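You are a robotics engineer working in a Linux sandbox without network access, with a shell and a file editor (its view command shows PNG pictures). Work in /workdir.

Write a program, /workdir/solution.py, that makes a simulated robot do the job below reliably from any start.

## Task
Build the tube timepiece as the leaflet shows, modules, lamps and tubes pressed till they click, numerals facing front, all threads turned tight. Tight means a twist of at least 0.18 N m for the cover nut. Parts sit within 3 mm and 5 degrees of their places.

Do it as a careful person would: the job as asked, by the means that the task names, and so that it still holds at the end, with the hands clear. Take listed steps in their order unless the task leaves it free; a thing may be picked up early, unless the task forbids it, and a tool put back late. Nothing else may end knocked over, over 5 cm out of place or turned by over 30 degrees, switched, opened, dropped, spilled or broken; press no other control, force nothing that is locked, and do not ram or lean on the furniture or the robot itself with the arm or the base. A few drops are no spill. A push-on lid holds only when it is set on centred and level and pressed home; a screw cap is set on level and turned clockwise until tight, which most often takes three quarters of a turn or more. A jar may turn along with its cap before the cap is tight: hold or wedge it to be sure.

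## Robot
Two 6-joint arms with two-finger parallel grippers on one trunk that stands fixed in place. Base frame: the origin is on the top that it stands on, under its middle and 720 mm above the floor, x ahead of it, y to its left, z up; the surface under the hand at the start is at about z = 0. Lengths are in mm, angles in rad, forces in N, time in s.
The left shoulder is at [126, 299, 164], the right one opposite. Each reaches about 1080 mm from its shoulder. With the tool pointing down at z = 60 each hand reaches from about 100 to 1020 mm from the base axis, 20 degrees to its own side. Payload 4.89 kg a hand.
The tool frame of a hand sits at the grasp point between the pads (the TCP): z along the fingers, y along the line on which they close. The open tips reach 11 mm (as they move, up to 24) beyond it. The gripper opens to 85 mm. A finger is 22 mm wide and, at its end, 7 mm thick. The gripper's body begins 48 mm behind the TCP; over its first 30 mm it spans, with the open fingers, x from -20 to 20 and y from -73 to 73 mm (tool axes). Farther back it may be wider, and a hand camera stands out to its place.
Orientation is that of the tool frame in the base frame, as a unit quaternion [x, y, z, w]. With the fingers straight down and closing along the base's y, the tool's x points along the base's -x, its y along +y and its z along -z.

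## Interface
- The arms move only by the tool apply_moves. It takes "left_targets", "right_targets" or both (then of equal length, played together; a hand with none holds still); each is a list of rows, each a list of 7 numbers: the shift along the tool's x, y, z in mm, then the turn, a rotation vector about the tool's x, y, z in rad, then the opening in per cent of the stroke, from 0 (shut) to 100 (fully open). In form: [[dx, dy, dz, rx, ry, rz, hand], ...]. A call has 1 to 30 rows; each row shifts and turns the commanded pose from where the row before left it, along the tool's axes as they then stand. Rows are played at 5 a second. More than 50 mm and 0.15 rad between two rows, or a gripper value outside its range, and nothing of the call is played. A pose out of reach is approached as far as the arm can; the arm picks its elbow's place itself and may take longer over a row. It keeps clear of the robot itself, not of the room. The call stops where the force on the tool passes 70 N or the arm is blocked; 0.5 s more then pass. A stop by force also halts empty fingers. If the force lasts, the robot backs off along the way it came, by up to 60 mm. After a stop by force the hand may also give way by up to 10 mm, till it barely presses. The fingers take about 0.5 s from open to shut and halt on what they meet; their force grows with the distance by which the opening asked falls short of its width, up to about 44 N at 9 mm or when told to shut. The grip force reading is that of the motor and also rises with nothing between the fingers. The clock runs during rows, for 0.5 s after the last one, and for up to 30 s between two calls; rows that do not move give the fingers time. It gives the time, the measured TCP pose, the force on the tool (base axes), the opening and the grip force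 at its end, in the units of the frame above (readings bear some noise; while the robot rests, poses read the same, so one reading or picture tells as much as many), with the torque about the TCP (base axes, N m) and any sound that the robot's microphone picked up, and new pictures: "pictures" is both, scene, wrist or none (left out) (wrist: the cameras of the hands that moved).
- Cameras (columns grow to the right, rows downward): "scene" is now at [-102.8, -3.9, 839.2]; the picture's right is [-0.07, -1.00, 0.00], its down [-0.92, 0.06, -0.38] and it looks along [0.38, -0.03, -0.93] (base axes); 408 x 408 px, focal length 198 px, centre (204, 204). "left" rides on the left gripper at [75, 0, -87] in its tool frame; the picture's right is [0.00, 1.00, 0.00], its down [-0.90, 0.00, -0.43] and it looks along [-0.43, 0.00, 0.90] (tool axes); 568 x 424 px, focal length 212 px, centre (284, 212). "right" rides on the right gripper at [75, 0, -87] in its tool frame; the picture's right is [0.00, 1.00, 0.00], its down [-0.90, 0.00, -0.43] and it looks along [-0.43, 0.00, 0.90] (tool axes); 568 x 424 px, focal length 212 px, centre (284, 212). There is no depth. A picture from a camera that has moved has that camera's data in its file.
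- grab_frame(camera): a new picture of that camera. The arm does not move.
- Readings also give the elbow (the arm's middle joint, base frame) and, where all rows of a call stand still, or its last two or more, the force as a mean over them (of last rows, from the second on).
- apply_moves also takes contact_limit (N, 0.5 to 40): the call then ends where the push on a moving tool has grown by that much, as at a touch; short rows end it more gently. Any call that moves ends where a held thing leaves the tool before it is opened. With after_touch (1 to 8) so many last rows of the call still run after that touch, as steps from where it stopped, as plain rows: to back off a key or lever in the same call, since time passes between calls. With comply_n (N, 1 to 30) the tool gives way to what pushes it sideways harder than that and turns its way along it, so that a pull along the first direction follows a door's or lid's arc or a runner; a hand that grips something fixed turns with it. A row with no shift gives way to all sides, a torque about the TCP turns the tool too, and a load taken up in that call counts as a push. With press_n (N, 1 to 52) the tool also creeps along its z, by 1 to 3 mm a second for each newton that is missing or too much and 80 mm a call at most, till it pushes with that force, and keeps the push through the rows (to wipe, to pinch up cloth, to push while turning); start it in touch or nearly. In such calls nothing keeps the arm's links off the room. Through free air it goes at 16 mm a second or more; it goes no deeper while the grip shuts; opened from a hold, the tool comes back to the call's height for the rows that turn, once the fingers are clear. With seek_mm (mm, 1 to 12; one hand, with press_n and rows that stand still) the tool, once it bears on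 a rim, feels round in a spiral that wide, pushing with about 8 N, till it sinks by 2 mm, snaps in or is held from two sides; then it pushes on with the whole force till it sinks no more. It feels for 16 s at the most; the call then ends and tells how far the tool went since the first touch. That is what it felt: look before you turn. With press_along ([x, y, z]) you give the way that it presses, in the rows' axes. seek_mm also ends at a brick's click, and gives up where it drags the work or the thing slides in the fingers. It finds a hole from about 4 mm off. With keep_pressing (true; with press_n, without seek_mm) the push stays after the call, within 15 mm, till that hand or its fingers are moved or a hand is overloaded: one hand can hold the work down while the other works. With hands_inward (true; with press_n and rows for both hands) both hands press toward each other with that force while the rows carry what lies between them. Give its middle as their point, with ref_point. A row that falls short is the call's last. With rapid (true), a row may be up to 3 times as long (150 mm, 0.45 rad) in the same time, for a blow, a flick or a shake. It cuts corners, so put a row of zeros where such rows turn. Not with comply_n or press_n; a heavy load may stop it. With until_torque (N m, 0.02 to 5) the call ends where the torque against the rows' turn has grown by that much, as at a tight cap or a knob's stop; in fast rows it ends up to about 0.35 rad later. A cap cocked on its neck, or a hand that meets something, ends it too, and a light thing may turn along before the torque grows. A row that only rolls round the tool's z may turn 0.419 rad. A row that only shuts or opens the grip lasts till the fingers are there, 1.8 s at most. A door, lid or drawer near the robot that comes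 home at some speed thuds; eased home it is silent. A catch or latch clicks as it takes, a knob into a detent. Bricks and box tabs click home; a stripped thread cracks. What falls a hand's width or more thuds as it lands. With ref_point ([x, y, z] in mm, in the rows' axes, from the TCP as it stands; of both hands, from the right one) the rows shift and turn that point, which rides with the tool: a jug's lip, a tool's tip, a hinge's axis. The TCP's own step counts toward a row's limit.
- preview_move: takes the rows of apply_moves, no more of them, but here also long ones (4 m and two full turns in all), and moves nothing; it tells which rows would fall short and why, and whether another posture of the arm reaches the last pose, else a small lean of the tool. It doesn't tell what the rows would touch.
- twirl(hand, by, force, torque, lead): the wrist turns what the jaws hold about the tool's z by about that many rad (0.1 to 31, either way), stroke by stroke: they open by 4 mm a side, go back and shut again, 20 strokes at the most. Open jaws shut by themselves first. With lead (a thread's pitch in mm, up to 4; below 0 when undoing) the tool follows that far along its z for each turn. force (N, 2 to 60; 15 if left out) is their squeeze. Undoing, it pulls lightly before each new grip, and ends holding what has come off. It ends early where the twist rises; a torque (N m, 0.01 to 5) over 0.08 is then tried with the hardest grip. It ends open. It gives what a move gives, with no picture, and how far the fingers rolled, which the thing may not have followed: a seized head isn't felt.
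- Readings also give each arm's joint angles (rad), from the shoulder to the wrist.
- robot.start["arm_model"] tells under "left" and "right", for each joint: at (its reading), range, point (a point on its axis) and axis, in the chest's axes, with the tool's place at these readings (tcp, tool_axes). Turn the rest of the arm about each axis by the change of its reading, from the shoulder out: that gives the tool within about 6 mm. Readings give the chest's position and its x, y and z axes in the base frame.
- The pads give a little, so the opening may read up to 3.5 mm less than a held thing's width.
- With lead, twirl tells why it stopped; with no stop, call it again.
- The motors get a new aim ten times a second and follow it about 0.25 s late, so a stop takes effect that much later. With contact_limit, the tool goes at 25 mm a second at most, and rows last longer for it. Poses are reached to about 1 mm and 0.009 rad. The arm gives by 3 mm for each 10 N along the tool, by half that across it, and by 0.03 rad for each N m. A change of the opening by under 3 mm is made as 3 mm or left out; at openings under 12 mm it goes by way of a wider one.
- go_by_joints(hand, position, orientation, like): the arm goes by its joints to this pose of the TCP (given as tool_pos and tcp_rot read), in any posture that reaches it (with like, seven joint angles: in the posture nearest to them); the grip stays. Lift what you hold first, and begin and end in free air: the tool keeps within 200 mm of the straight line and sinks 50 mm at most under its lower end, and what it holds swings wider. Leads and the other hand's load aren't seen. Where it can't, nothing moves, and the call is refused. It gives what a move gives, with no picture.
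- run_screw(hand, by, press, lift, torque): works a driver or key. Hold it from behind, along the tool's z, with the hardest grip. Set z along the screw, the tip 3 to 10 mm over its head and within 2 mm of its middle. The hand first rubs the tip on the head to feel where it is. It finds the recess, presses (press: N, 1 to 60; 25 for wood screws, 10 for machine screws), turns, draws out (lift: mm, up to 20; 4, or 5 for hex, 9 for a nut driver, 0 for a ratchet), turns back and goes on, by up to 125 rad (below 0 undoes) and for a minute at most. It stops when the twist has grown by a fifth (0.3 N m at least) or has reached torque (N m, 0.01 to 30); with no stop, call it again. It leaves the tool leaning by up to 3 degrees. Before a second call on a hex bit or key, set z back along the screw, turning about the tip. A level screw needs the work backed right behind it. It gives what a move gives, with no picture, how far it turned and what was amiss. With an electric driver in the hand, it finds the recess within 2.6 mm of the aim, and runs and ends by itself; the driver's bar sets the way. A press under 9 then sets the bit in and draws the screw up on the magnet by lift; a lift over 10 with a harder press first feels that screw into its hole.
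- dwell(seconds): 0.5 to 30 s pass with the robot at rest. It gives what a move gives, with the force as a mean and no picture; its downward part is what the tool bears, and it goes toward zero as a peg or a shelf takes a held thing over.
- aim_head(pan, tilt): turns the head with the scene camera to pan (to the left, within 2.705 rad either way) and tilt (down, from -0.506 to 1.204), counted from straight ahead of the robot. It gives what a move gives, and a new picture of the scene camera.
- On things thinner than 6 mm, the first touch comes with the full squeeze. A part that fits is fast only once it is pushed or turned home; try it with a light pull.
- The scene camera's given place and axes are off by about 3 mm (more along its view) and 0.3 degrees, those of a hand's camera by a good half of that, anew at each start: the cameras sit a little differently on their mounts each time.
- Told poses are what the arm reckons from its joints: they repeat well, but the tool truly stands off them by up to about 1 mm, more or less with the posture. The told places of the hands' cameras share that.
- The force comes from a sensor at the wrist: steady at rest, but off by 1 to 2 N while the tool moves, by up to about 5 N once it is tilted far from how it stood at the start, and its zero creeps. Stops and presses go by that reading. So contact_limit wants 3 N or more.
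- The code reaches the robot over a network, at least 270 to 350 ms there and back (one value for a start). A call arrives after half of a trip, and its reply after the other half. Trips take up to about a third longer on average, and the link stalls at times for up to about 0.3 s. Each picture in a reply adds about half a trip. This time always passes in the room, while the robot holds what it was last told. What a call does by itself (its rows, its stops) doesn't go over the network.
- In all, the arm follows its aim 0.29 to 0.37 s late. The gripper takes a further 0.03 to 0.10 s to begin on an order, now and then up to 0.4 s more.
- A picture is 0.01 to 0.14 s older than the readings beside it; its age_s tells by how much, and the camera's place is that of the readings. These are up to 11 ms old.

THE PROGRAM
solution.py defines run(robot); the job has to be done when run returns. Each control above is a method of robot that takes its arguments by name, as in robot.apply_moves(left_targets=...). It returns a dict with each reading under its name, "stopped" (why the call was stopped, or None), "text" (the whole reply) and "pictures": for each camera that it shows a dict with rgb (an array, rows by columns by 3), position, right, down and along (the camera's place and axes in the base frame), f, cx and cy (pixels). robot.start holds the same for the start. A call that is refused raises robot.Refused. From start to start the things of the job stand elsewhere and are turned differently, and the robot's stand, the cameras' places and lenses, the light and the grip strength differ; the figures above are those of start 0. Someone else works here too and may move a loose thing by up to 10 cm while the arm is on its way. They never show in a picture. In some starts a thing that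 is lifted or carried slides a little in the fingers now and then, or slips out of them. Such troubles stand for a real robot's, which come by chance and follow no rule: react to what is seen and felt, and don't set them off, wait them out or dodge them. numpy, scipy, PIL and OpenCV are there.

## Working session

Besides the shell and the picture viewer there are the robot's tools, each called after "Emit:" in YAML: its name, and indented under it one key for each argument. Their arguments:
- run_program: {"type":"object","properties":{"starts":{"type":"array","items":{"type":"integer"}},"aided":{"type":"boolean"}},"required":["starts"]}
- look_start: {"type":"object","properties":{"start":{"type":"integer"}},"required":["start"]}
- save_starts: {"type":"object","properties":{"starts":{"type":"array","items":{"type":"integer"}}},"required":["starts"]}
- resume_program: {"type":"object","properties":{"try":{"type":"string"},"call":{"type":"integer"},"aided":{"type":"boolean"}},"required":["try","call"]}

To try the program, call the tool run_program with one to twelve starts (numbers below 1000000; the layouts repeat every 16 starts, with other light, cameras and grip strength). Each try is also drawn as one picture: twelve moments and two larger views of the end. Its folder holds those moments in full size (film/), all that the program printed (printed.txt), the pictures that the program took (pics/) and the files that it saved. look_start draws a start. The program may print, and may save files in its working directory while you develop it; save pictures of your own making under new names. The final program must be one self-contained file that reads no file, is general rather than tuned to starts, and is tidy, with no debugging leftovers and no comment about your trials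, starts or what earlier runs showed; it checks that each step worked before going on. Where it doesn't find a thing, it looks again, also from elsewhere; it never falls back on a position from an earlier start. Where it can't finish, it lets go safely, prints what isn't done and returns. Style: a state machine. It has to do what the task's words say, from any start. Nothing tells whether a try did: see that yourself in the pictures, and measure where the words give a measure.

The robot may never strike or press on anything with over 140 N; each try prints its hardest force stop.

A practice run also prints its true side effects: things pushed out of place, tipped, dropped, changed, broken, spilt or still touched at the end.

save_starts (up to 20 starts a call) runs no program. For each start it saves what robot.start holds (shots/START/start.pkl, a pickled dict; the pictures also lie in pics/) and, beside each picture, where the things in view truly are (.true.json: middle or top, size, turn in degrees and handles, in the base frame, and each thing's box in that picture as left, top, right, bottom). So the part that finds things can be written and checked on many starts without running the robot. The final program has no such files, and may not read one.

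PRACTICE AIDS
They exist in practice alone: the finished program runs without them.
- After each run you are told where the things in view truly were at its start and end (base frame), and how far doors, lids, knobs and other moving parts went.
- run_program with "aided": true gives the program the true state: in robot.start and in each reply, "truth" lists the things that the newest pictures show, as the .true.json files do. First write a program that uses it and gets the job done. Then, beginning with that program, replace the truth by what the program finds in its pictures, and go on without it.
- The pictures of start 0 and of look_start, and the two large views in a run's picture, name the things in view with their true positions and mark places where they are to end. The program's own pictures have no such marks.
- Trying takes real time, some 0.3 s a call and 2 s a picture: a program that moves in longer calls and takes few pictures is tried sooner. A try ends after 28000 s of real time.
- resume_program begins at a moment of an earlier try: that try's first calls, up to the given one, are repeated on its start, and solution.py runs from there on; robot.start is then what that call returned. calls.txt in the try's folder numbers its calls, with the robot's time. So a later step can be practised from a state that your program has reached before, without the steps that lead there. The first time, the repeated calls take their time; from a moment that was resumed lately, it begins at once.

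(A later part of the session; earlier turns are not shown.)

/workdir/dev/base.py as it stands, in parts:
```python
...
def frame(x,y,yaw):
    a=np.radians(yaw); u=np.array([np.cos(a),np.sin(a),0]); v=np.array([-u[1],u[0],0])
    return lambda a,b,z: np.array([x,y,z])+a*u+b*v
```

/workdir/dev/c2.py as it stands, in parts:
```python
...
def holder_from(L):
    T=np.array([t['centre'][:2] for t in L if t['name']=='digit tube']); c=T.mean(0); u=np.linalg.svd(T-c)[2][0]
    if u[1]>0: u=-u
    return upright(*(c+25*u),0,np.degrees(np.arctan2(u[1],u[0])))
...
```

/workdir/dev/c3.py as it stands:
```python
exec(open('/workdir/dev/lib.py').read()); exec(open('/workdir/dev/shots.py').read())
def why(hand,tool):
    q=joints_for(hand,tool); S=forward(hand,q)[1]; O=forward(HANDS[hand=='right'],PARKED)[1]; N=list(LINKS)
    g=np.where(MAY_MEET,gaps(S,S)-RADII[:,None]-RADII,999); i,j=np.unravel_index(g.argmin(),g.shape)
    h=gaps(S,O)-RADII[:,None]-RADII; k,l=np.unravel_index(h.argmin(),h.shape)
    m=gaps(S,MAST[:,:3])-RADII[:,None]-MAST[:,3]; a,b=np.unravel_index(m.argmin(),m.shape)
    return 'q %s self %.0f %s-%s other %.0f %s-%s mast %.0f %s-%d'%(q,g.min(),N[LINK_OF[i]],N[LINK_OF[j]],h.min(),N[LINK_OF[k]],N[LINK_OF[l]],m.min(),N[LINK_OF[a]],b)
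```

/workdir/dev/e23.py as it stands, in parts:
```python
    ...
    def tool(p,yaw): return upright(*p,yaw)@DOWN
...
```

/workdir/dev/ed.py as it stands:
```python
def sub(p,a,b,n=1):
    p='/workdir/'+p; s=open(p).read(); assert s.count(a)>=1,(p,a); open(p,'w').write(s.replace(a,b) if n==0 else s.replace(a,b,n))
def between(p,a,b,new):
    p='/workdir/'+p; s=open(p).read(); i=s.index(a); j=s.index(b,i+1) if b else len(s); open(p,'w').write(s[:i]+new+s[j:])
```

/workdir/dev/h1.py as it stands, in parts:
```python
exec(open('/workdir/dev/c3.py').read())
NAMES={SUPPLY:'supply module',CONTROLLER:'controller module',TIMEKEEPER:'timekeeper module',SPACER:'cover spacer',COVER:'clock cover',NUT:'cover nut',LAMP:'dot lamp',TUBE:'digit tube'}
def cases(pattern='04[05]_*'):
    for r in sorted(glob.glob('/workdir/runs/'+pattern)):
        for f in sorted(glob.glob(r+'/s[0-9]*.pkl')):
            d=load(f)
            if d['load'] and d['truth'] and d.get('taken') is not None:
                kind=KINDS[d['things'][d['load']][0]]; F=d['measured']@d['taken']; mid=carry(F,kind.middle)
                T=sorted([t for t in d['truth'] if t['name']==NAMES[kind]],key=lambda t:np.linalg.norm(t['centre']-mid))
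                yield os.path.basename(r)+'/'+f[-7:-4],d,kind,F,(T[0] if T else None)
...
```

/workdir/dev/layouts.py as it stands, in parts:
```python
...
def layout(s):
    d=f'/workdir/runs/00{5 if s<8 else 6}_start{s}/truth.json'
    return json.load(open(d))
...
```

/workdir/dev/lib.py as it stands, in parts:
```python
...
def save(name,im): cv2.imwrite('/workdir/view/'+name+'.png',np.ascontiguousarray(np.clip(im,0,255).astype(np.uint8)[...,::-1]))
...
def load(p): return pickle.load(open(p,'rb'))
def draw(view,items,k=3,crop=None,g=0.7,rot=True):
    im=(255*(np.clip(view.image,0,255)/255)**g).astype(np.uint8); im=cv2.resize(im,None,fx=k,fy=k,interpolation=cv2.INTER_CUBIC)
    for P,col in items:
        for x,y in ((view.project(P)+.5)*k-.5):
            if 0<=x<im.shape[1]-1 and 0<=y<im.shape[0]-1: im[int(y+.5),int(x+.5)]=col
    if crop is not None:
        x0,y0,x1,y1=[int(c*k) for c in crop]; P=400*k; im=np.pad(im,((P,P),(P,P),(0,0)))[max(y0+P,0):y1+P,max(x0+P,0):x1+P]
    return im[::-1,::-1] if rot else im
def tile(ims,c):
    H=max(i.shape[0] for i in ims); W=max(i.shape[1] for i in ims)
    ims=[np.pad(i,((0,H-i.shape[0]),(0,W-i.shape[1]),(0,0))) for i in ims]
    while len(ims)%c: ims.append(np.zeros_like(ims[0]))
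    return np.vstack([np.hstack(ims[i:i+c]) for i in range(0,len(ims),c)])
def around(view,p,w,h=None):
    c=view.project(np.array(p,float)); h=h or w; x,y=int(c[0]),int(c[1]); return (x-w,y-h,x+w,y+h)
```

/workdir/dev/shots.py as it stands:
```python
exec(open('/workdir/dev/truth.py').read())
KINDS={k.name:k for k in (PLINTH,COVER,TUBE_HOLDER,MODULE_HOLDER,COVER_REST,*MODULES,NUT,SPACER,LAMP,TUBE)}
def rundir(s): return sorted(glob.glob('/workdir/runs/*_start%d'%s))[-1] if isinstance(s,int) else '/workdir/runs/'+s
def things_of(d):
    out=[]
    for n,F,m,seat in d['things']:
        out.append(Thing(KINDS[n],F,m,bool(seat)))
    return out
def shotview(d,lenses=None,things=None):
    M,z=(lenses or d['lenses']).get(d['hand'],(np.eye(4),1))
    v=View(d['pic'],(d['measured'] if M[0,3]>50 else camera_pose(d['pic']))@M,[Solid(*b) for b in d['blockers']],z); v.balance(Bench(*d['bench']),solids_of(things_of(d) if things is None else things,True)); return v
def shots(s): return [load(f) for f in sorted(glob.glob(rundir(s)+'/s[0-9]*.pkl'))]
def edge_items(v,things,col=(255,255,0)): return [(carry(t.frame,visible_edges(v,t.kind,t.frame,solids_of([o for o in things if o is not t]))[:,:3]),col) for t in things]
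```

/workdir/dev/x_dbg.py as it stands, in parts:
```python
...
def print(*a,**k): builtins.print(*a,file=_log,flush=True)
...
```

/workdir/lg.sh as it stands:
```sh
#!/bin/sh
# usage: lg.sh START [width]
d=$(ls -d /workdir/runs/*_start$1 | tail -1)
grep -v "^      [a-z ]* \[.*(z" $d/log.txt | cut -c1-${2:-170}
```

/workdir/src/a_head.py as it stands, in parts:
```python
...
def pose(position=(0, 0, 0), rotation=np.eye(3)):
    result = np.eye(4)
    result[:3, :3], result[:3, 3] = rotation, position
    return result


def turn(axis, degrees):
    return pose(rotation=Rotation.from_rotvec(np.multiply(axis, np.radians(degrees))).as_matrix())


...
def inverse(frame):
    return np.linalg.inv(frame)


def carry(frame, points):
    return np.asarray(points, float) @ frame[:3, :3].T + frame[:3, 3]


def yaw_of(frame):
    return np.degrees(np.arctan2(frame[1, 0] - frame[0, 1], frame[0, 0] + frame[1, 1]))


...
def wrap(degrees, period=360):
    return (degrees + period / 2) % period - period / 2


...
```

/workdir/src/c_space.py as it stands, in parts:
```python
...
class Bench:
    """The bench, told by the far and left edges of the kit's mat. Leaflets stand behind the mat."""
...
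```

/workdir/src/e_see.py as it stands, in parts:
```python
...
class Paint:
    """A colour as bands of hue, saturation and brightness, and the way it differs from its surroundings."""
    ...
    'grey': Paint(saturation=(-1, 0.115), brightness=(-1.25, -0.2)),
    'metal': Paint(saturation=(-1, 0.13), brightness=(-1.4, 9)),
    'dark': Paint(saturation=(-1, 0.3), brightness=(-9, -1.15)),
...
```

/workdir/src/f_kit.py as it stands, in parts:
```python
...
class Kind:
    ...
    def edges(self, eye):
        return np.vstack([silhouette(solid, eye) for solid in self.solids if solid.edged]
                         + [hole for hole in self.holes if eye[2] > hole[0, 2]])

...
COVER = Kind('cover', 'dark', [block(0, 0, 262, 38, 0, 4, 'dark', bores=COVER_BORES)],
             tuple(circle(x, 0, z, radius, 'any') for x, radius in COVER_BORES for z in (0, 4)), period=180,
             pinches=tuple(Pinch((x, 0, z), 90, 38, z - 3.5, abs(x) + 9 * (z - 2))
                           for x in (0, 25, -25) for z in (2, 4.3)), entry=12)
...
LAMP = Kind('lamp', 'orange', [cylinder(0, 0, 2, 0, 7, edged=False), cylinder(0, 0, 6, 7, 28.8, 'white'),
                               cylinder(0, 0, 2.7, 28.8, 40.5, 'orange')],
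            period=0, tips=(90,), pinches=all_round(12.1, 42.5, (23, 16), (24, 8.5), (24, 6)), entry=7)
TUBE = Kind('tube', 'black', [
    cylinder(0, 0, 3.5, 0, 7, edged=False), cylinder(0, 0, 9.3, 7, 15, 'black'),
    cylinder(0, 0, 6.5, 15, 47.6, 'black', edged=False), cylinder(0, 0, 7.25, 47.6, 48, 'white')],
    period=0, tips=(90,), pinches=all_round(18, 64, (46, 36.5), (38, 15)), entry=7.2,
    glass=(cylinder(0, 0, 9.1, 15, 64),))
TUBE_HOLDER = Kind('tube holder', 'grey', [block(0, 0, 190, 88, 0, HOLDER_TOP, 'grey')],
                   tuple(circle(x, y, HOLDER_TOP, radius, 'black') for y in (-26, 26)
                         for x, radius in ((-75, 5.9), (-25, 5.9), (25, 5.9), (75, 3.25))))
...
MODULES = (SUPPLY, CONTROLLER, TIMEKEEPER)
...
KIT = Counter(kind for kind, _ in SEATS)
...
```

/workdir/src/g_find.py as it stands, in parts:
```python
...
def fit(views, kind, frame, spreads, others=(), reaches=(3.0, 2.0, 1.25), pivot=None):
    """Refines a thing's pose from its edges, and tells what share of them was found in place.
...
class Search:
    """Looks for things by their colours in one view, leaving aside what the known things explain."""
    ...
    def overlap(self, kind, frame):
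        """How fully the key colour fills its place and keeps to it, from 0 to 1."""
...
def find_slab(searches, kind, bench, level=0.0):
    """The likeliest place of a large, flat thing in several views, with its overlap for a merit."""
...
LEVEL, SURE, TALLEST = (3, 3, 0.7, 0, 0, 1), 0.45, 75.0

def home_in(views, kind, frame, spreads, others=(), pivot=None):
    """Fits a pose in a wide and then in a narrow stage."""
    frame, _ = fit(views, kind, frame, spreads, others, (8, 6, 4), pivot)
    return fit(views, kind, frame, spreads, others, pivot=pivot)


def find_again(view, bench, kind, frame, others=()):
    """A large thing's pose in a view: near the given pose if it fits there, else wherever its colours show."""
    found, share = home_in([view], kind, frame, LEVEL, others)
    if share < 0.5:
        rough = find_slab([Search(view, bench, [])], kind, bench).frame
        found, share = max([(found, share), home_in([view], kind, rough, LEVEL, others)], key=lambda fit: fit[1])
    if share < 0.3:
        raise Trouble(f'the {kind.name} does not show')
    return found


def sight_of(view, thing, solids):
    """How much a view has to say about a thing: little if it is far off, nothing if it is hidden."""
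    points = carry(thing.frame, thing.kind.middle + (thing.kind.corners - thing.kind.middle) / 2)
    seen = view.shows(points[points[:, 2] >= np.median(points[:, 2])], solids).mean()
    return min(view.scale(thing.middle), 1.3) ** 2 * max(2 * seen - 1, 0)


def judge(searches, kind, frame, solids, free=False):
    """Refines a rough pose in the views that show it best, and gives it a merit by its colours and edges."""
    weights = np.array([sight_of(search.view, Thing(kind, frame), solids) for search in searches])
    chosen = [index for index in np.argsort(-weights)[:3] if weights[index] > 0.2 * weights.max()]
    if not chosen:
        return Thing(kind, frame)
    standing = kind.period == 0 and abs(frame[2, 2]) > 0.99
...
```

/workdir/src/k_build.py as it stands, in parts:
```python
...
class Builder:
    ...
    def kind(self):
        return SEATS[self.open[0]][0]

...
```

```bash
cd /workdir && ./lg.sh 22 900 | grep "survey" | cut -c1-900; ./lg.sh 22 150 | sed -n '/read_tube/,$p' | grep -v "TRUE\|load\|miss\|press\|ends\|weight\|lag\|off \|peck" | head -60
```

```text
[survey] t 136.5 call 61 cpu 15.0 plinth [178.  46.   0.] y-105 t0 m0.72; tube hol [248. 333.   0.] y-89 t0 m0.00; cover [330.  38.  12.] y85 t0 m0.70; cover re [330.  38.   0.] y85 t0 m0.00; tube [223. 408.   7.] y-89 t0 m0.42; tube [274. 409.   7.] y-89 t0 m0.57; tube [223. 358.   7.] y-89 t0 m0.46; tube [275. 359.   7.] y-89 t0 m0.58; tube [223. 308.   7.] y-89 t0 m0.59; tube [275. 309.   7.] y-89 t0 m0.64; supply m [ 355. -325.    7.] y-92 t0 m0.82; module h [ 357. -252.    0.] y-92 t0 m0.00; controll [ 358. -254.    7.] y-92 t0 m0.75; timekeep [ 361. -176.    7.] y-93 t0 m0.75; nut [ 203. -191.    0.] y0 t0 m0.80; nut [ 273. -222.    0.] y0 t0 m0.69; lamp [276. 259.   7.] y0 t0 m0.79; lamp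 [223. 258.   7.] y0 t0 m0.62; spacer [ 278. -310.   -0.] y0 t0 m0.84; spacer [ 233. -294.   -0.] y0 t0 m0.81
[read_tube] t 1163.6 call 605 cpu 3.1 tube [222.6  408.04   7.  ] y-89 t0 m0.42
[plan_detour] t 1163.6 call 605 cpu 0.9 right seat None cost 16 lean 0/0 open 31
   shot 90 right t 1178.2 [223. 408. 123.] yaw -60 lean 0
      hover 0.6667872818010994 [0.06 0.12 0.  ] 0.0
[take] t 1187.3 call 617 cpu 0.0 
   shot 91 right t 1200.8 [221. 408. 123.] yaw 151 lean 0
   shot 92 right t 1206.0 [222. 409.  80.] yaw 150 lean 0
   shot 93 right t 1209.8 [222. 408.  80.] yaw 150 lean 0
   shot 94 right t 1213.6 [222. 408.  80.] yaw 150 lean 0
[locate] t 1221.0 call 635 cpu 0.0 tube [222.77 407.76   6.33] y120 t0 m0.42
   shot 95 right t 1226.8 [241. 418. 167.] yaw -150 lean 0
      mark 0.51 at 120
[read_tube] t 1226.8 call 639 cpu 0.4 tube [222.42 407.15   6.33] y120 t0 m0.42
[plan] t 1226.8 call 639 cpu 0.1 right seat 10 cost 6 lean 0/0 open 31
   shot 96 right t 1232.3 [222. 407. 122.] yaw -150 lean 0
      hover 0.7165887177930612 [ 0.2  -0.03  0.  ] 0.0
[take] t 1241.5 call 650 cpu 0.0 
   shot 97 right t 1253.7 [183. 143. 146.] yaw -16 lean 1
   shot 98 right t 1259.3 [182. 143. 103.] yaw -16 lean 2
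   shot 99 right t 1263.0 [182. 143. 103.] yaw -16 lean 0
      ! apply_moves 664 stopped in row 10 (right hand): the torque grew by the amount asked; the commanded pose is now the measured one []
      ! apply_moves 665 stopped in row 21 (right hand): the torque grew by the amount asked; the commanded pose is now the measured one []
      ! apply_moves 668 None ['snap']
[check] t 1287.6 call 672 cpu 0.0 
[locate] t 1287.6 call 672 cpu 0.0 tube [222.81 358.1    7.  ] y-89 t0 m0.46
   shot 100 right t 1293.0 [203. 353. 167.] yaw 15 lean 0
      mark 0.38 at 249
   shot 101 right t 1299.8 [185. 293. 143.] yaw 60 lean 15
      mark 0.00 at 36
   shot 102 right t 1308.5 [213. 376. 167.] yaw -60 lean 0
      mark 0.06 at 246
   shot 103 right t 1318.2 [261. 293. 143.] yaw 120 lean 15
      mark 0.00 at -89
   shot 104 right t 1325.6 [257. 392. 156.] yaw -135 lean 3
      mark 0.00 at -89
   shot 105 right t 1331.4 [245. 358. 112.] yaw 180 lean 3
      mark 0.00 at -89
[read_tube] t 1331.4 call 696 cpu 2.4 tube [223.  357.9   7. ] y-89 t0 m0.46
[plan_detour] t 1331.4 call 696 cpu 0.1 right seat None cost 0 lean 0/0 open 31
   shot 106 right t 1336.7 [223. 358. 123.] yaw -180 lean 0
      hover 0.6210018162431998 [-0.02 -0.05  0.  ] 0.0
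[take] t 1346.1 call 707 cpu 0.0 
   shot 107 right t 1355.4 [223. 358. 123.] yaw 30 lean 0
   shot 108 right t 1360.9 [226. 357.  79.] yaw 30 lean 1
   shot 109 right t 1364.7 [228. 355.  74.] yaw 30 lean 1
   shot 110 right t 1375.0 [229. 355.  78.] yaw 30 lean 0
   shot 111 right t 1378.8 [230. 355.  79.] yaw 30 lean 1
   shot 112 right t 1388.5 [280. 310. 127.] yaw -150 lean 1
   shot 113 right t 1393.5 [273. 309. 127.] yaw -150 lean 0
   shot 114 right t 1399.2 [274. 310.  84.] yaw -150 lean 0
   shot 115 right t 1403.2 [272. 309.  85.] yaw -150 lean 0
   shot 116 right t 1407.3 [273. 309.  85.] yaw -150 lean 0
   shot 117 right t 1411.5 [271. 308.  85.] yaw -150 lean 0
[locate] t 1418.9 call 751 cpu 0.0 tube [272.12 307.79   7.81] y-60 t0 m0.46
   shot 118 right t 1427.9 [207. 270. 144.] yaw 30 lean 15
      mark 0.02 at -23
   shot 119 right t 1433.4 [265. 265. 106.] yaw 75 lean 15
      mark 0.02 at 30
   shot 120 right t 1440.7 [259. 323. 113.] yaw -30 lean 3
      mark 0.01 at 228
```

```bash
cd /workdir && cat > dev/v1.py <<'E'
exec(open('/workdir/dev/c3.py').read())
S=shots('045_start22'); ims=[]
for n in (100,101,102,103,104,105,107,108):
    d=S[n]; v=shotview(d); th=things_of(d)
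    ims.append(draw(v,edge_items(v,[t for t in th if t.kind in(TUBE,TUBE_HOLDER,LAMP) and not t.seated]),2,around(v,(223,358,25),115,115)))
save('a',tile(ims,4))
E
python3 dev/v1.py
```

```text
(no output)
```

View /workdir/view/a.png

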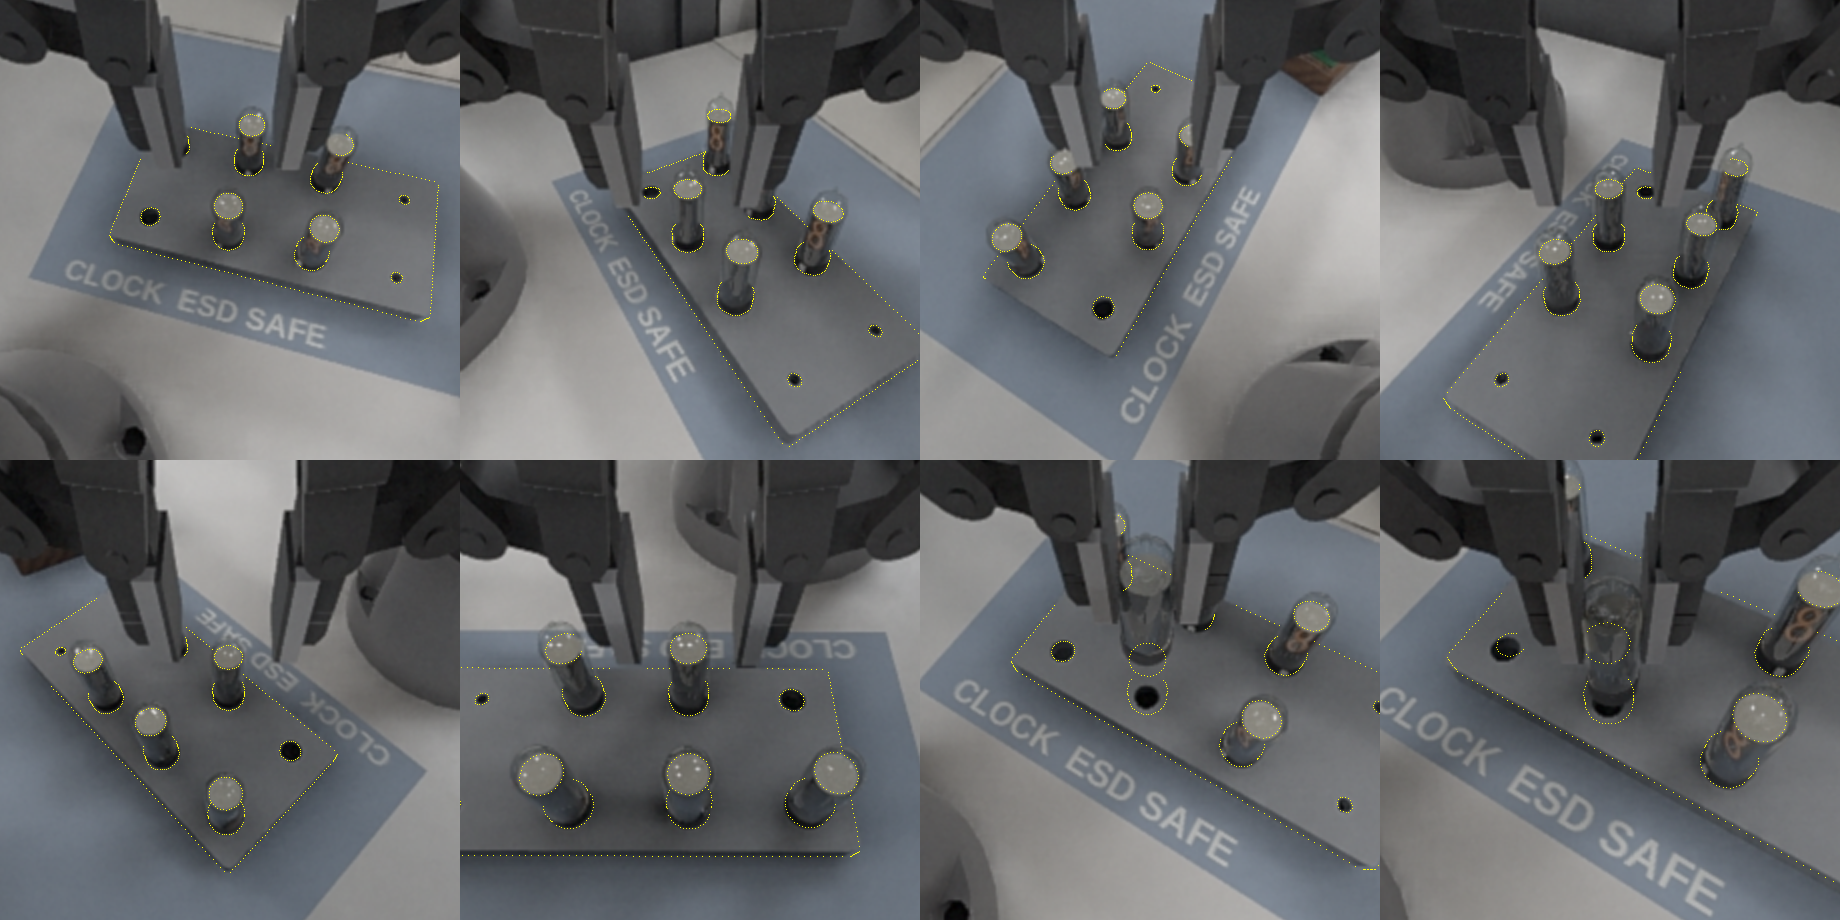

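```bash
cd /workdir && cat > dev/v3.py <<'E'
exec(open('/workdir/dev/c3.py').read())
from collections import defaultdict
names=Counter()
for r in sorted(glob.glob('/workdir/runs/04[05]_*')):
    S=[load(f) for f in sorted(glob.glob(r+'/s[0-9]*.pkl'))]
    s=int(r.split('start')[1]); L=layout(s%16); seen=set(); out=[]
    for i,d in enumerate(S):
        for t in d['truth'] or []:
            names[t['name']]+=1
            same=[np.linalg.norm(np.subtract(t['centre'],u['centre'])) for u in L if u['name']==t['name']]
            if same and min(same)>6 and t['centre'][2]<(24 if 'tube' not in t['name'] else 42) or same and min(same)>3 and ('holder' in t['name'] or 'base' in t['name'] or 'plinth' in t['name']):
                key=(t['name'],tuple(np.round(np.array(t['centre'])/8)))
                if key not in seen and not (d['load'] and np.linalg.norm(d['measured'][:2,3]-t['centre'][:2])<25): seen.add(key); out.append('%s@%d %s'%(t['name'],i,t['centre']))
    print(r[-11:],'; '.join(out)[:260])
print(names)
E
python3 dev/v3.py
```

```text
040_start16 supply module@12 [210.0, -516.0, 9.0]; clock plinth@71 [191.0, 85.0, 26.0]; clock plinth@78 [189.0, 84.0, 26.0]; clock plinth@85 [186.0, 79.0, 26.0]
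040_start17 cover nut@52 [370.0, -435.0, 8.0]
040_start18 
040_start19 cover spacer@55 [184.0, -63.0, 6.0]
040_start20 cover spacer@40 [332.0, -87.0, 6.0]; clock plinth@61 [181.0, 5.0, 26.0]; clock plinth@75 [180.0, 9.0, 26.0]; clock plinth@79 [180.0, 13.0, 26.0]; clock plinth@81 [181.0, 13.0, 26.0]
040_start22 controller module@22 [287.0, -7.0, 8.0]; cover nut@59 [236.0, -300.0, 8.0]; clock plinth@72 [177.0, 43.0, 26.0]
040_start23 clock plinth@61 [198.0, 42.0, 26.0]; clock plinth@73 [198.0, 47.0, 26.0]; clock plinth@82 [197.0, 55.0, 26.0]
040_start25 
040_start27 cover spacer@43 [311.0, -284.0, 6.0]
040_start28 
040_start29 cover spacer@42 [324.0, -360.0, 7.0]
040_start30 clock plinth@69 [193.0, 16.0, 26.0]; clock plinth@92 [199.0, -5.0, 26.0]
045_start18 
045_start20 dot lamp@80 [280.0, -64.0, 6.0]
045_start22 cover spacer@40 [197.0, -260.0, 6.0]; clock plinth@63 [176.0, 53.0, 26.0]; digit tube@114 [388.0, 296.0, 9.0]; digit tube@118 [360.0, 269.0, 9.0]
045_start24 
045_start26 cover nut@0 [36.0, 105.0, 8.0]; cover spacer@34 [96.0, 543.0, 6.0]; cover nut@67 [220.0, 140.0, 8.0]; clock plinth@74 [171.0, 242.0, 26.0]
045_start27 
045_start28 
045_start29 
045_start30 clock plinth@64 [191.0, 19.0, 26.0]; clock plinth@84 [191.0, 21.0, 26.0]
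045_start31 
Counter({'digit tube': 11860, 'cover nut': 3778, 'cover spacer': 3012, 'dot lamp': 2994, 'clock plinth': 2458, 'clock cover': 2458, 'controller module': 2346, 'supply module': 2330, 'timekeeper module': 2281, 'cover rest': 1184, 'leaflet': 1163, 'tube holder': 923, 'module holder': 768, 'pillar': 85, 'whale spine': 56, 'axle holder': 49, 'fleece cassette': 45, 'gear axle': 44, 'inlet hood': 38, 'new cassette': 38, 'carbon cassette': 24, 'yellow scrap tray': 18, 'long spacer': 13, 'rib comb': 3, 'whale tail': 1})
```

```bash
cd /workdir && cat > dev/v4.py <<'E'
exec(open('/workdir/dev/c3.py').read())
import re
good=[];bad=[]
for r in sorted(glob.glob('/workdir/runs/04[05]_*')):
    L=open(r+'/log.txt').read()
    for m in re.finditer(r'shot (\d+) .*\n(?:.*\n){0,6}? +mark ([\d.]+) at (-?\d+)',L):
        blk=m.group(0); n=int(re.findall(r'shot (\d+)',blk)[-1]); d=load(r+'/s%03d.pkl'%n)
        if not d['truth']: continue
        P=[x for x in re.findall(r'\[locate\].*tube \[(.*?)\]',L[:m.end()])][-1]; P=np.array(P.split(),float)
        T=[t for t in d['truth'] if t['name']=='digit tube' and np.linalg.norm(t['centre'][:2]-P[:2])<6]
        if not T: continue
        e=wrap(int(m[3])-T[0]['yaw']); (good if abs(e)<10 else bad).append((float(m[2]),round(e)))
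print(sorted(good)[:25],len(good)); print(sorted(bad)[::-1][:12],len(bad))
for s in range(16):
    L=layout(s); H=holder_from(L); print(s,[round(wrap(t['yaw']-yaw_of(H))) for t in L if t['name']=='digit tube'],end=' ')
E
python3 dev/v4.py
```

```text
[(0.0, 1), (0.0, 1), (0.0, 1), (0.0, 1), (0.0, 1), (0.0, 1), (0.0, 1), (0.0, 1), (0.0, 1), (0.0, 1), (0.0, 1), (0.0, 1), (0.0, 1), (0.0, 1), (0.0, 1), (0.0, 1), (0.0, 1), (0.0, 1), (0.0, 1), (0.0, 1), (0.0, 1), (0.0, 1), (0.0, 1), (0.0, 1), (0.0, 1)] 126
[(0.06, 123), (0.06, 117), (0.04, 61), (0.03, 120), (0.02, 123), (0.01, 64), (0.01, 61), (0.0, 157), (0.0, 146), (0.0, 41), (0.0, 41), (0.0, 41)] 19
0 [0, 35, -20, 10, -40, 15] 1 [0, 35, -20, 10, -40, 15] 2 [0, 35, -20, 10, -40, 15] 3 [0, 35, -20, 10, -40, 15] 4 [-1, 34, -21, 9, -41, 14] 5 [0, 35, -20, 10, -40, 15] 6 [0, 35, -20, 10, -40, 15] 7 [0, 35, -20, 10, -40, 15] 8 [0, 35, -20, 10, -40, 15] 9 [15, 0, 35, -20, 10, -40] 10 [1, 36, -19, 11, -39, 16] 11 [-1, 34, -21, 9, -41, 14] 12 [0, 35, -20, 10, -40, 15] 13 [0, 35, -20, 10, -40, 15] 14 [0, 35, -20, 10, -40, 15] 15 [0, 35, -20, 10, -40, 15] 
```

```bash
cd /workdir && grep -h "peck\|locate.*nut\|stroke\|\[screw\|locate.*lamp" runs/045_*/log.txt | awk '/locate.*nut/{on=1;printf "\nNUT ";next} /locate.*lamp/{on=0} on&&/peck/{printf "p%s %s/%s ",$2,$4,$6} on&&/stroke/{if(!s)printf "span %s: ",$2; s=1; printf "%s ",$4} /screw/{s=0}' | cut -c1-220; sed -n '/shot 58 /,/shot 64 /p' runs/045_start20/log.txt | cut -c1-140 | head -30
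```

```text
NUT p0 9.4/9.4 p1 6.0/6.0 span 300: 5.2 4.5 3.9 2.9 2.6 2.2 1.7 
NUT p0 9.0/8.9 p1 6.4/6.3 span 240: 5.6 4.9 4.4 3.8 3.2 2.6 2.1 1.5 
NUT p0 8.9/8.8 p1 6.5/6.5 span 300: 5.4 4.6 4.0 3.5 3.0 2.6 2.0 
NUT p0 5.6/5.5 p1 8.0/8.0 p2 11.5/11.4 p3 6.2/6.0 span 300: 5.1 4.0 3.0 2.3 1.4 0.8 0.2 
NUT p0 6.1/6.1 p1 7.8/7.7 p2 10.6/10.6 p3 8.4/6.6 span 300: 5.9 5.0 4.3 3.5 3.4 2.6 1.9 
NUT p0 8.7/8.7 p1 5.9/5.9 span 300: 5.0 4.5 3.5 2.6 1.7 0.7 -0.3 
NUT p0 8.4/8.4 p1 6.4/6.4 span 300: 5.5 4.7 3.6 3.0 1.8 1.0 0.6 
NUT 
NUT p0 8.4/6.3 p1 10.6/10.5 p2 8.2/6.2 span 300: 5.5 5.1 4.6 4.6 3.9 3.2 2.5 
NUT p0 7.9/7.9 p1 6.6/6.6 span 300: 5.8 5.0 4.1 3.4 2.7 1.7 1.2 
NUT p0 9.4/9.4 p1 6.0/6.0 span 300: 5.2 4.6 3.8 3.0 2.3 1.6 0.8 
NUT p0 7.3/4.8 p0 4.4/0.4 p0 5.6/3.9 p0 0.9/0.9 p0 0.3/0.3 p0 -0.0/-0.0 
NUT p0 9.1/9.0 p1 6.4/6.3 span 300: 5.5 4.6 4.1 3.2 2.4 1.3 0.5 
NUT p0 7.4/7.4 p1 6.4/6.4 span 300: 5.6 4.9 3.9 3.1 2.4 1.8 1.0 
NUT p0 8.2/8.2 p1 6.3/6.3 span 300: 5.5 4.8 3.9 3.4 2.6 1.8 0.9 
NUT p0 8.1/6.8 p1 6.5/6.4 span 300: 5.7 5.0 4.4 3.8 3.5 2.7 2.0 
   shot 58 left t 720.3 [ 334. -295.   82.] yaw 90 lean 0
      hover 0.8336247581935227 [-0.15 -0.38  0.  ] 0.0
      weight 0.4
[take] t 729.7 call 384 cpu 0.0 
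   shot 59 left t 735.1 [ 139. -110.  125.] yaw 90 lean 0
      TRUE cover nut off(tool) [-1.3 -0.2  0. ] dyaw -115 tilt 0/0
      load 0.57 [ 0.   -0.08  0.09] [0. 0. 0.] gap 25.9
   shot 60 left t 740.5 [ 138. -111.   85.] yaw 90 lean 0
      TRUE cover nut off(tool) [-0.7  0.  -0.1] dyaw -116 tilt 0/0
      load 0.58 [ 0.06 -0.12  0.06] [ 0.  -0.1 -0. ] gap 25.9
      miss 0.61 [183.62   2.72   0.81] 59.99
      peck 0 touch 5.6 height 5.5 [0.4 1.4 5.8] [] [-2.08  0.2 ]
   shot 61 left t 752.0 [ 140. -111.   82.] yaw 90 lean 0
      TRUE cover nut off(tool) [-0.7  0.1  3.3] dyaw -117 tilt 1/0
      load 0.59 [1.81 0.16 0.58] [0.  0.1 0. ] gap 25.6
      miss 2.20 [182.2    2.2    0.67] 59.54
   shot 62 left t 756.0 [ 138. -109.   82.] yaw 90 lean 0
      TRUE cover nut off(tool) [-0.6  0.4  3.3] dyaw -117 tilt 1/0
      load 0.54 [1.77 0.17 0.59] [0. 0. 0.] gap 25.6
      miss 0.31 [182.3    2.37   0.8 ] 59.59
      peck 1 touch 8.0 height 8.0 [2.1 2.4 5. ] [] [0.28 0.44]
   shot 63 left t 767.3 [ 138. -109.   82.] yaw 90 lean 0
      TRUE cover nut off(tool) [-1.5  0.   3.1] dyaw -127 tilt 4/0
      load 0.55 [ 1.46 -0.05  0.58] [-0.  -0.1 -0. ] gap 25.9
      miss 2.77 [183.01   5.78   0.69] 59.47
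   shot 64 left t 771.3 [ 138. -106.   82.] yaw 90 lean 0
```

```bash
cd /workdir && mkdir -p bak/c9 && cp src/*.py bak/c9/ && cat dev/ed.py && cat > dev/h2.py <<'E'
exec(open('/workdir/dev/h1.py').read().split("if __name__")[0])
import time
C=[c for c in cases() if c[4] is not None and np.linalg.norm(c[4]['centre']-carry(c[3],c[2].middle))<45]
pickle.dump([(n,d,k.name,F,t) for n,d,k,F,t in C],open('/tmp/held.pkl','wb')); print(len(C),Counter(c[2].name for c in C))
E
python3 dev/h2.py; cat > dev/h3.py <<'E'
exec(open('/workdir/dev/c3.py').read())
import time
C=[(n,d,KINDS[k],F,t) for n,d,k,F,t in load('/tmp/held.pkl') if k=='tube' and '045_start18' not in n][::2]
def trial(label,kind,wide):
    out=[]
    for n,d,_,F,t in C:
        v=V[n]; tool=d['measured']; pivot=pose(carry(F,d['pinch']),tool[:3,:3]); sp=(1.5,0.6,0.2,0.1,0.3,0)
        G,s=home_in([v],kind,F,sp,pivot=pivot) if wide else fit([v],kind,F,sp,pivot=pivot)
        out.append([s,*((carry(G,kind.middle)-t['centre'])@tool[:3,:3])[:2],((carry(F,kind.middle)-t['centre'])@tool[:3,:3])[0]])
    o=np.array(out); print(label,'wide' if wide else 'narrow','share',np.percentile(o[:,0],[0,5,25,50]),'x err mean %.2f sd %.2f max %.1f'%(o[:,1].mean(),o[:,1].std(),abs(o[:,1]).max()),'y sd %.2f'%o[:,2].std(),'prior mean %.2f sd %.2f'%(o[:,3].mean(),o[:,3].std()))
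V={n:shotview(d) for n,d,*_ in C}
T2=replace(TUBE,solids=[*TUBE.solids[:3],replace(TUBE.solids[3],colour='any')])
for w in (1,0):
    trial('white',TUBE,w); trial('any',T2,w)
E
python3 dev/h3.py
```

```text
def sub(p,a,b,n=1):
    p='/workdir/'+p; s=open(p).read(); assert s.count(a)>=1,(p,a); open(p,'w').write(s.replace(a,b) if n==0 else s.replace(a,b,n))
def between(p,a,b,new):
    p='/workdir/'+p; s=open(p).read(); i=s.index(a); j=s.index(b,i+1) if b else len(s); open(p,'w').write(s[:i]+new+s[j:])
960 Counter({'tube': 265, 'nut': 243, 'timekeeper module': 100, 'spacer': 93, 'supply module': 88, 'lamp': 68, 'controller module': 67, 'cover': 36})
white wide share [0.25 0.29 0.36 0.48] x err mean -0.31 sd 1.64 max 5.4 y sd 0.58 prior mean 0.25 sd 0.53
any wide share [0.26 0.34 0.52 0.59] x err mean -0.15 sd 1.28 max 3.5 y sd 0.52 prior mean 0.25 sd 0.53
white narrow share [0.17 0.21 0.32 0.47] x err mean 0.16 sd 0.88 max 2.1 y sd 0.49 prior mean 0.25 sd 0.53
any narrow share [0.16 0.22 0.5  0.58] x err mean 0.45 sd 0.69 max 2.1 y sd 0.52 prior mean 0.25 sd 0.53
```

```bash
cd /workdir && cat > /tmp/e.py <<'E'
exec(open('/workdir/dev/ed.py').read())
between('src/g_find.py','def home_in','def sight_of','''def home_in(views, kind, frame, spreads, others=(), pivot=None):
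    """Fits a pose near to where it is, and from further off if that finds clearly more of the edges."""
    near = fit(views, kind, frame, spreads, others, pivot=pivot)
    rough, _ = fit(views, kind, frame, spreads, others, (8, 6, 4), pivot)
    far = fit(views, kind, rough, spreads, others, pivot=pivot)
    return far if far[1] > near[1] + 0.04 else near


def find_again(view, bench, kind, frame, others=()):
    """A large thing's pose in a wide view, near the given pose or wherever its colours show, and its share of edges."""
    rough = find_slab([Search(view, bench, [])], kind, bench).frame
    near, far = (home_in([view], kind, start, LEVEL, others) for start in (frame, rough))
    return far if far[1] > max(near[1] + 0.1, 0.45) else near


def find_held(view, kind, frame, pivot):
    """The slide about the pivot that a part has made in the fingers, its fitted pose and its share of edges."""
    slides = [pose(x * X) for x in (2.5, -2.5, 5, -5)] + [pose(z * Z) for z in (3, -3)] + [turn(Y, 6), turn(Y, -6)]
    if kind is COVER:
        slides += [pose(x * X) for x in (9, -9, 26, -26)]
    if kind in MODULES:
        slides += [turn(pivot[:3, :3].T @ frame[:3, 2], yaw) for yaw in (6, -6, 12, -12, 18, -18)]
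    spreads = (0.8, 0.5, 0.2, 0.1, 0.3, 1.0 * (kind.period > 0))
    fits = [fit([view], kind, pivot @ slide @ inverse(pivot) @ frame, spreads, pivot=pivot)
            for slide in [pose(), *slides]]
    best = max(fits, key=lambda fit: fit[1])
    return (*best, True) if best[1] > max(fits[0][1] + 0.12, 0.5) else (*fits[0], False)


''')
sub('src/e_see.py',"    'metal':","    'mica': Paint(saturation=(-1, 0.13), brightness=(-0.9, 9)),\n    'metal':")
sub('src/f_kit.py',"47.6, 48, 'white')","47.6, 48, 'mica')")
E
python3 /tmp/e.py; cat > dev/h3.py <<'E'
exec(open('/workdir/dev/c3.py').read())
import time
from multiprocessing import Pool
C=[(n,d,KINDS[k],F,t) for n,d,k,F,t in load('/tmp/held.pkl')]
def one(i):
    n,d,kind,F,t=C[i]; v=shotview(d); tool=d['measured']; pivot=pose(carry(F,d['pinch']),tool[:3,:3]); t0=time.process_time()
    G,s,slid=find_held(v,kind,F,pivot); dt=time.process_time()-t0
    ov=Search(v,Bench(*d['bench']),[]).overlap(kind,G)
    F2=pivot@pose((0,0,-30))@inverse(pivot)@F; G2,s2,_=find_held(v,kind,F2,pivot) if i%6==0 else (F2,0,0); ov2=Search(v,Bench(*d['bench']),[]).overlap(kind,G2)*(i%6==0)
    return [s,ov,slid,*((carry(G,kind.middle)-t['centre'])@tool[:3,:3]),wrap(t['yaw']-yaw_of(G),kind.period or 360)*(kind.period>0),*((carry(F,kind.middle)-t['centre'])@tool[:3,:3]),dt,s2,ov2]
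with Pool(2) as p: R=np.array(p.map(one,range(len(C))))
pickle.dump(R,open('/tmp/R.pkl','wb'))
for kind in KIT:
    I=[i for i,c in enumerate(C) if c[2] is kind]; o=R[I]
    print(kind.name[:7],len(o),'share',np.percentile(o[:,0],[0,5,50]),'ov',np.percentile(o[:,1],[0,5,50]),'slid',int(o[:,2].sum()),'err',o[:,3:7].mean(0),'sd',o[:,3:7].std(0),'prior sd',o[:,7:10].std(0),'%.2fs'%o[:,10].mean(),'neg',o[:,11:].max(0))
for c,r in zip(C,R):
    if r[2] and abs(r[3])>1.5 or abs(r[6])>3 or abs(r[3])>2.6: print(c[0],c[2].name[:6],r[:10])
E
time python3 dev/h3.py | cut -c1-230 | head -60
```

```text
supply  88 share [0.48 0.53 0.68] ov [0.46 0.48 0.54] slid 24 err [ 0.13  0.12  0.53 -0.03] sd [0.73 0.54 0.95 0.54] prior sd [1.07 0.42 0.89] 0.13s neg [0.29 0.07]
control 67 share [0.38 0.52 0.72] ov [0.27 0.28 0.33] slid 6 err [ 0.55  0.05  0.46 -0.01] sd [0.77 0.54 0.87 0.53] prior sd [0.63 0.5  0.48] 0.11s neg [0.33 0.  ]
timekee 100 share [0.51 0.58 0.72] ov [0.23 0.24 0.28] slid 30 err [0.31 0.08 0.37 2.03] sd [0.67 0.58 0.75 4.34] prior sd [0.49 0.35 0.71] 0.11s neg [0.3 0. ]
spacer 93 share [0.66 0.76 0.92] ov [0.   0.77 0.9 ] slid 7 err [ 0.29 -0.11  0.42  0.  ] sd [0.63 0.45 0.74 0.  ] prior sd [0.6  0.43 0.48] 0.04s neg [0.06 0.16]
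cover 36 share [0.63 0.66 0.74] ov [0.73 0.74 0.8 ] slid 4 err [ 0.2  -0.    0.75  0.12] sd [0.44 0.53 0.41 0.26] prior sd [6.11 0.43 0.8 ] 0.34s neg [0.25 0.41]
nut 243 share [0.05 0.12 0.56] ov [0.   0.01 0.86] slid 47 err [ 0.46 -0.07  2.11  0.  ] sd [1.1  0.49 9.74 0.  ] prior sd [1.41 0.36 9.88] 0.06s neg [0.21 0.57]
lamp 68 share [0.5  0.65 0.76] ov [0.   0.   0.06] slid 4 err [0.34 0.02 1.41 0.  ] sd [0.54 0.48 0.71 0.  ] prior sd [0.5  0.4  0.35] 0.05s neg [0.1 0. ]
tube 265 share [0.14 0.23 0.6 ] ov [0.19 0.33 0.46] slid 41 err [ 0.48 -0.02  0.02  0.  ] sd [0.65 0.5  1.57 0.  ] prior sd [0.63 0.43 2.16] 0.06s neg [0.55 0.5 ]
040_start16/027 contro [ 0.68  0.3   1.    3.13 -1.37 -2.64 -0.04  0.85  0.17  0.16]
040_start16/071 nut [ 0.19  0.53  0.   -3.04 -0.81 -0.84  0.   -4.27 -0.78 -0.91]
040_start16/072 nut [ 0.18  0.54  0.   -3.03 -0.65 -0.74  0.   -4.26 -0.64 -0.81]
040_start16/075 nut [ 0.16  0.53  0.   -3.4  -0.41 -2.1   0.   -4.1  -0.37 -2.14]
040_start16/077 nut [ 0.15  0.51  0.   -3.82 -0.33 -2.6   0.   -4.44 -0.28 -2.63]
040_start16/079 nut [ 0.15  0.48  0.   -3.51 -0.37 -2.58  0.   -4.31 -0.43 -2.6 ]
040_start16/080 nut [ 0.53  0.71  1.    1.86 -0.4  -2.42  0.   -4.24 -0.36 -2.5 ]
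040_start16/081 nut [ 0.51  0.71  1.    2.08 -0.59 -2.41  0.   -3.96 -0.52 -2.5 ]
040_start22/027 contro [ 0.7   0.32  1.    2.52  1.05 -2.33 -1.5   0.42 -0.52  0.47]
040_start23/069 nut [ 0.63  0.91  1.    2.3  -0.58 -1.34  0.   -1.81 -0.62 -1.43]
040_start23/075 nut [ 0.6   0.92  1.    1.8  -0.56 -0.88  0.   -3.67 -0.59 -1.06]
040_start23/076 nut [ 0.59  0.92  1.    1.7  -0.36 -0.79  0.   -3.74 -0.41 -0.96]
040_start23/077 nut [ 0.62  0.92  1.    2.37 -0.08 -1.92  0.   -4.07 -0.1  -2.04]
040_start23/078 nut [ 0.62  0.91  1.    2.33 -0.18 -1.52  0.   -4.13 -0.23 -1.64]
040_start23/079 nut [ 0.6   0.91  1.    2.24  0.21 -1.52  0.   -4.17  0.18 -1.64]
040_start29/019 supply [ 0.72  0.56  1.   -1.65 -0.05  2.83 -1.08 -0.71 -0.15 -0.11]
045_start20/063 nut [ 0.49  0.83  0.    3.21 -0.03 -2.91 -0.    1.54 -0.01 -3.08]
045_start20/064 nut [ 0.49  0.81  0.    3.53  0.22 -2.83 -0.    1.84  0.18 -2.98]
045_start20/065 nut [ 0.46  0.81  0.    3.46 -0.85 -2.65 -0.    1.73 -0.91 -2.78]
045_start20/066 nut [ 0.49  0.81  0.    3.9  -0.71 -2.53 -0.    2.13 -0.72 -2.68]
045_start26/081 lamp [ 0.75  0.01  1.   -1.87  0.23  4.17 -0.   -0.35  0.3   1.25]
045_start26/089 tube [ 0.65  0.46  1.   -1.56 -0.45 -0.39  0.   -0.45 -0.17 -0.3 ]
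045_start29/085 tube [ 0.51  0.33  1.   -1.97  0.53  3.45  0.    0.94  0.2   3.35]
045_start31/028 timeke [ 0.64  0.27  0.   -0.08  0.02 -0.41  7.81 -0.08  0.02 -0.44]
045_start31/029 timeke [ 0.65  0.26  0.    0.06  0.07 -0.42  8.53  0.12  0.08 -0.45]
045_start31/030 timeke [ 0.68  0.27  0.    0.12  0.13 -0.43  8.68  0.15  0.17 -0.46]
045_start31/034 timeke [ 0.65  0.26  0.   -0.67  0.23  0.81  8.98 -0.38  0.27  0.84]
045_start31/035 timeke [ 0.61  0.27  0.   -0.22 -0.2   0.24  9.42  0.02 -0.17  0.25]
045_start31/036 timeke [ 0.72  0.28  1.    0.62 -0.34  0.39  3.11  0.28 -0.33  0.43]
045_start31/037 timeke [0.59 0.25 0.   0.01 0.17 0.15 9.38 0.3  0.2  0.15]
045_start31/040 timeke [ 0.67  0.28  0.   -0.72  0.27  1.14  9.49 -0.52  0.29  1.14]
045_start31/042 timeke [ 0.75  0.28  1.   -0.08 -0.44  1.14  3.27 -0.3  -0.46  1.19]
045_start31/045 timeke [ 0.67  0.28  0.   -0.82 -0.32  0.76 10.47 -0.51 -0.32  0.79]
045_start31/046 timeke [ 0.63  0.26  0.   -0.28 -0.39  0.03  9.7  -0.26 -0.38  0.02]
045_start31/048 timeke [ 0.74  0.28  1.   -0.27 -0.42  0.91  4.11 -0.59 -0.44  0.95]
045_start31/049 timeke [ 0.62  0.26  0.   -0.57 -0.34  1.02 10.96 -0.31 -0.34  1.03]
045_start31/050 timeke [ 0.71  0.27  1.   -0.33  0.1   0.88  5.06 -0.62  0.05  0.91]
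045_start31/051 timeke [ 0.63  0.26  0.   -0.8   0.24 -0.02 11.06 -0.64  0.21 -0.  ]
045_start31/052 timeke [ 0.6   0.26  0.   -0.86  0.13  0.29 10.63 -0.67  0.08  0.3 ]
045_start31/053 timeke [ 0.63  0.24  0.   -1.32  0.33  0.55 11.68 -1.13  0.34  0.54]
045_start31/054 timeke [ 0.73  0.27  1.    0.11  0.1   0.3   5.28 -0.4   0.01  0.33]
045_start31/055 timeke [ 0.73  0.26  1.   -2.09 -0.7   0.47 29.49 -0.31 -0.48  0.47]
045_start31/061 timeke [ 0.83  0.39  1.    1.76 -0.16  0.04 -1.68 -0.11  0.07 -0.09]
045_start31/063 timeke [ 0.8   0.4   1.    1.53 -0.46 -0.03 -1.64 -0.31 -0.23 -0.17]
real	0m59.532s
user	1m47.648s
sys	0m4.098s
```

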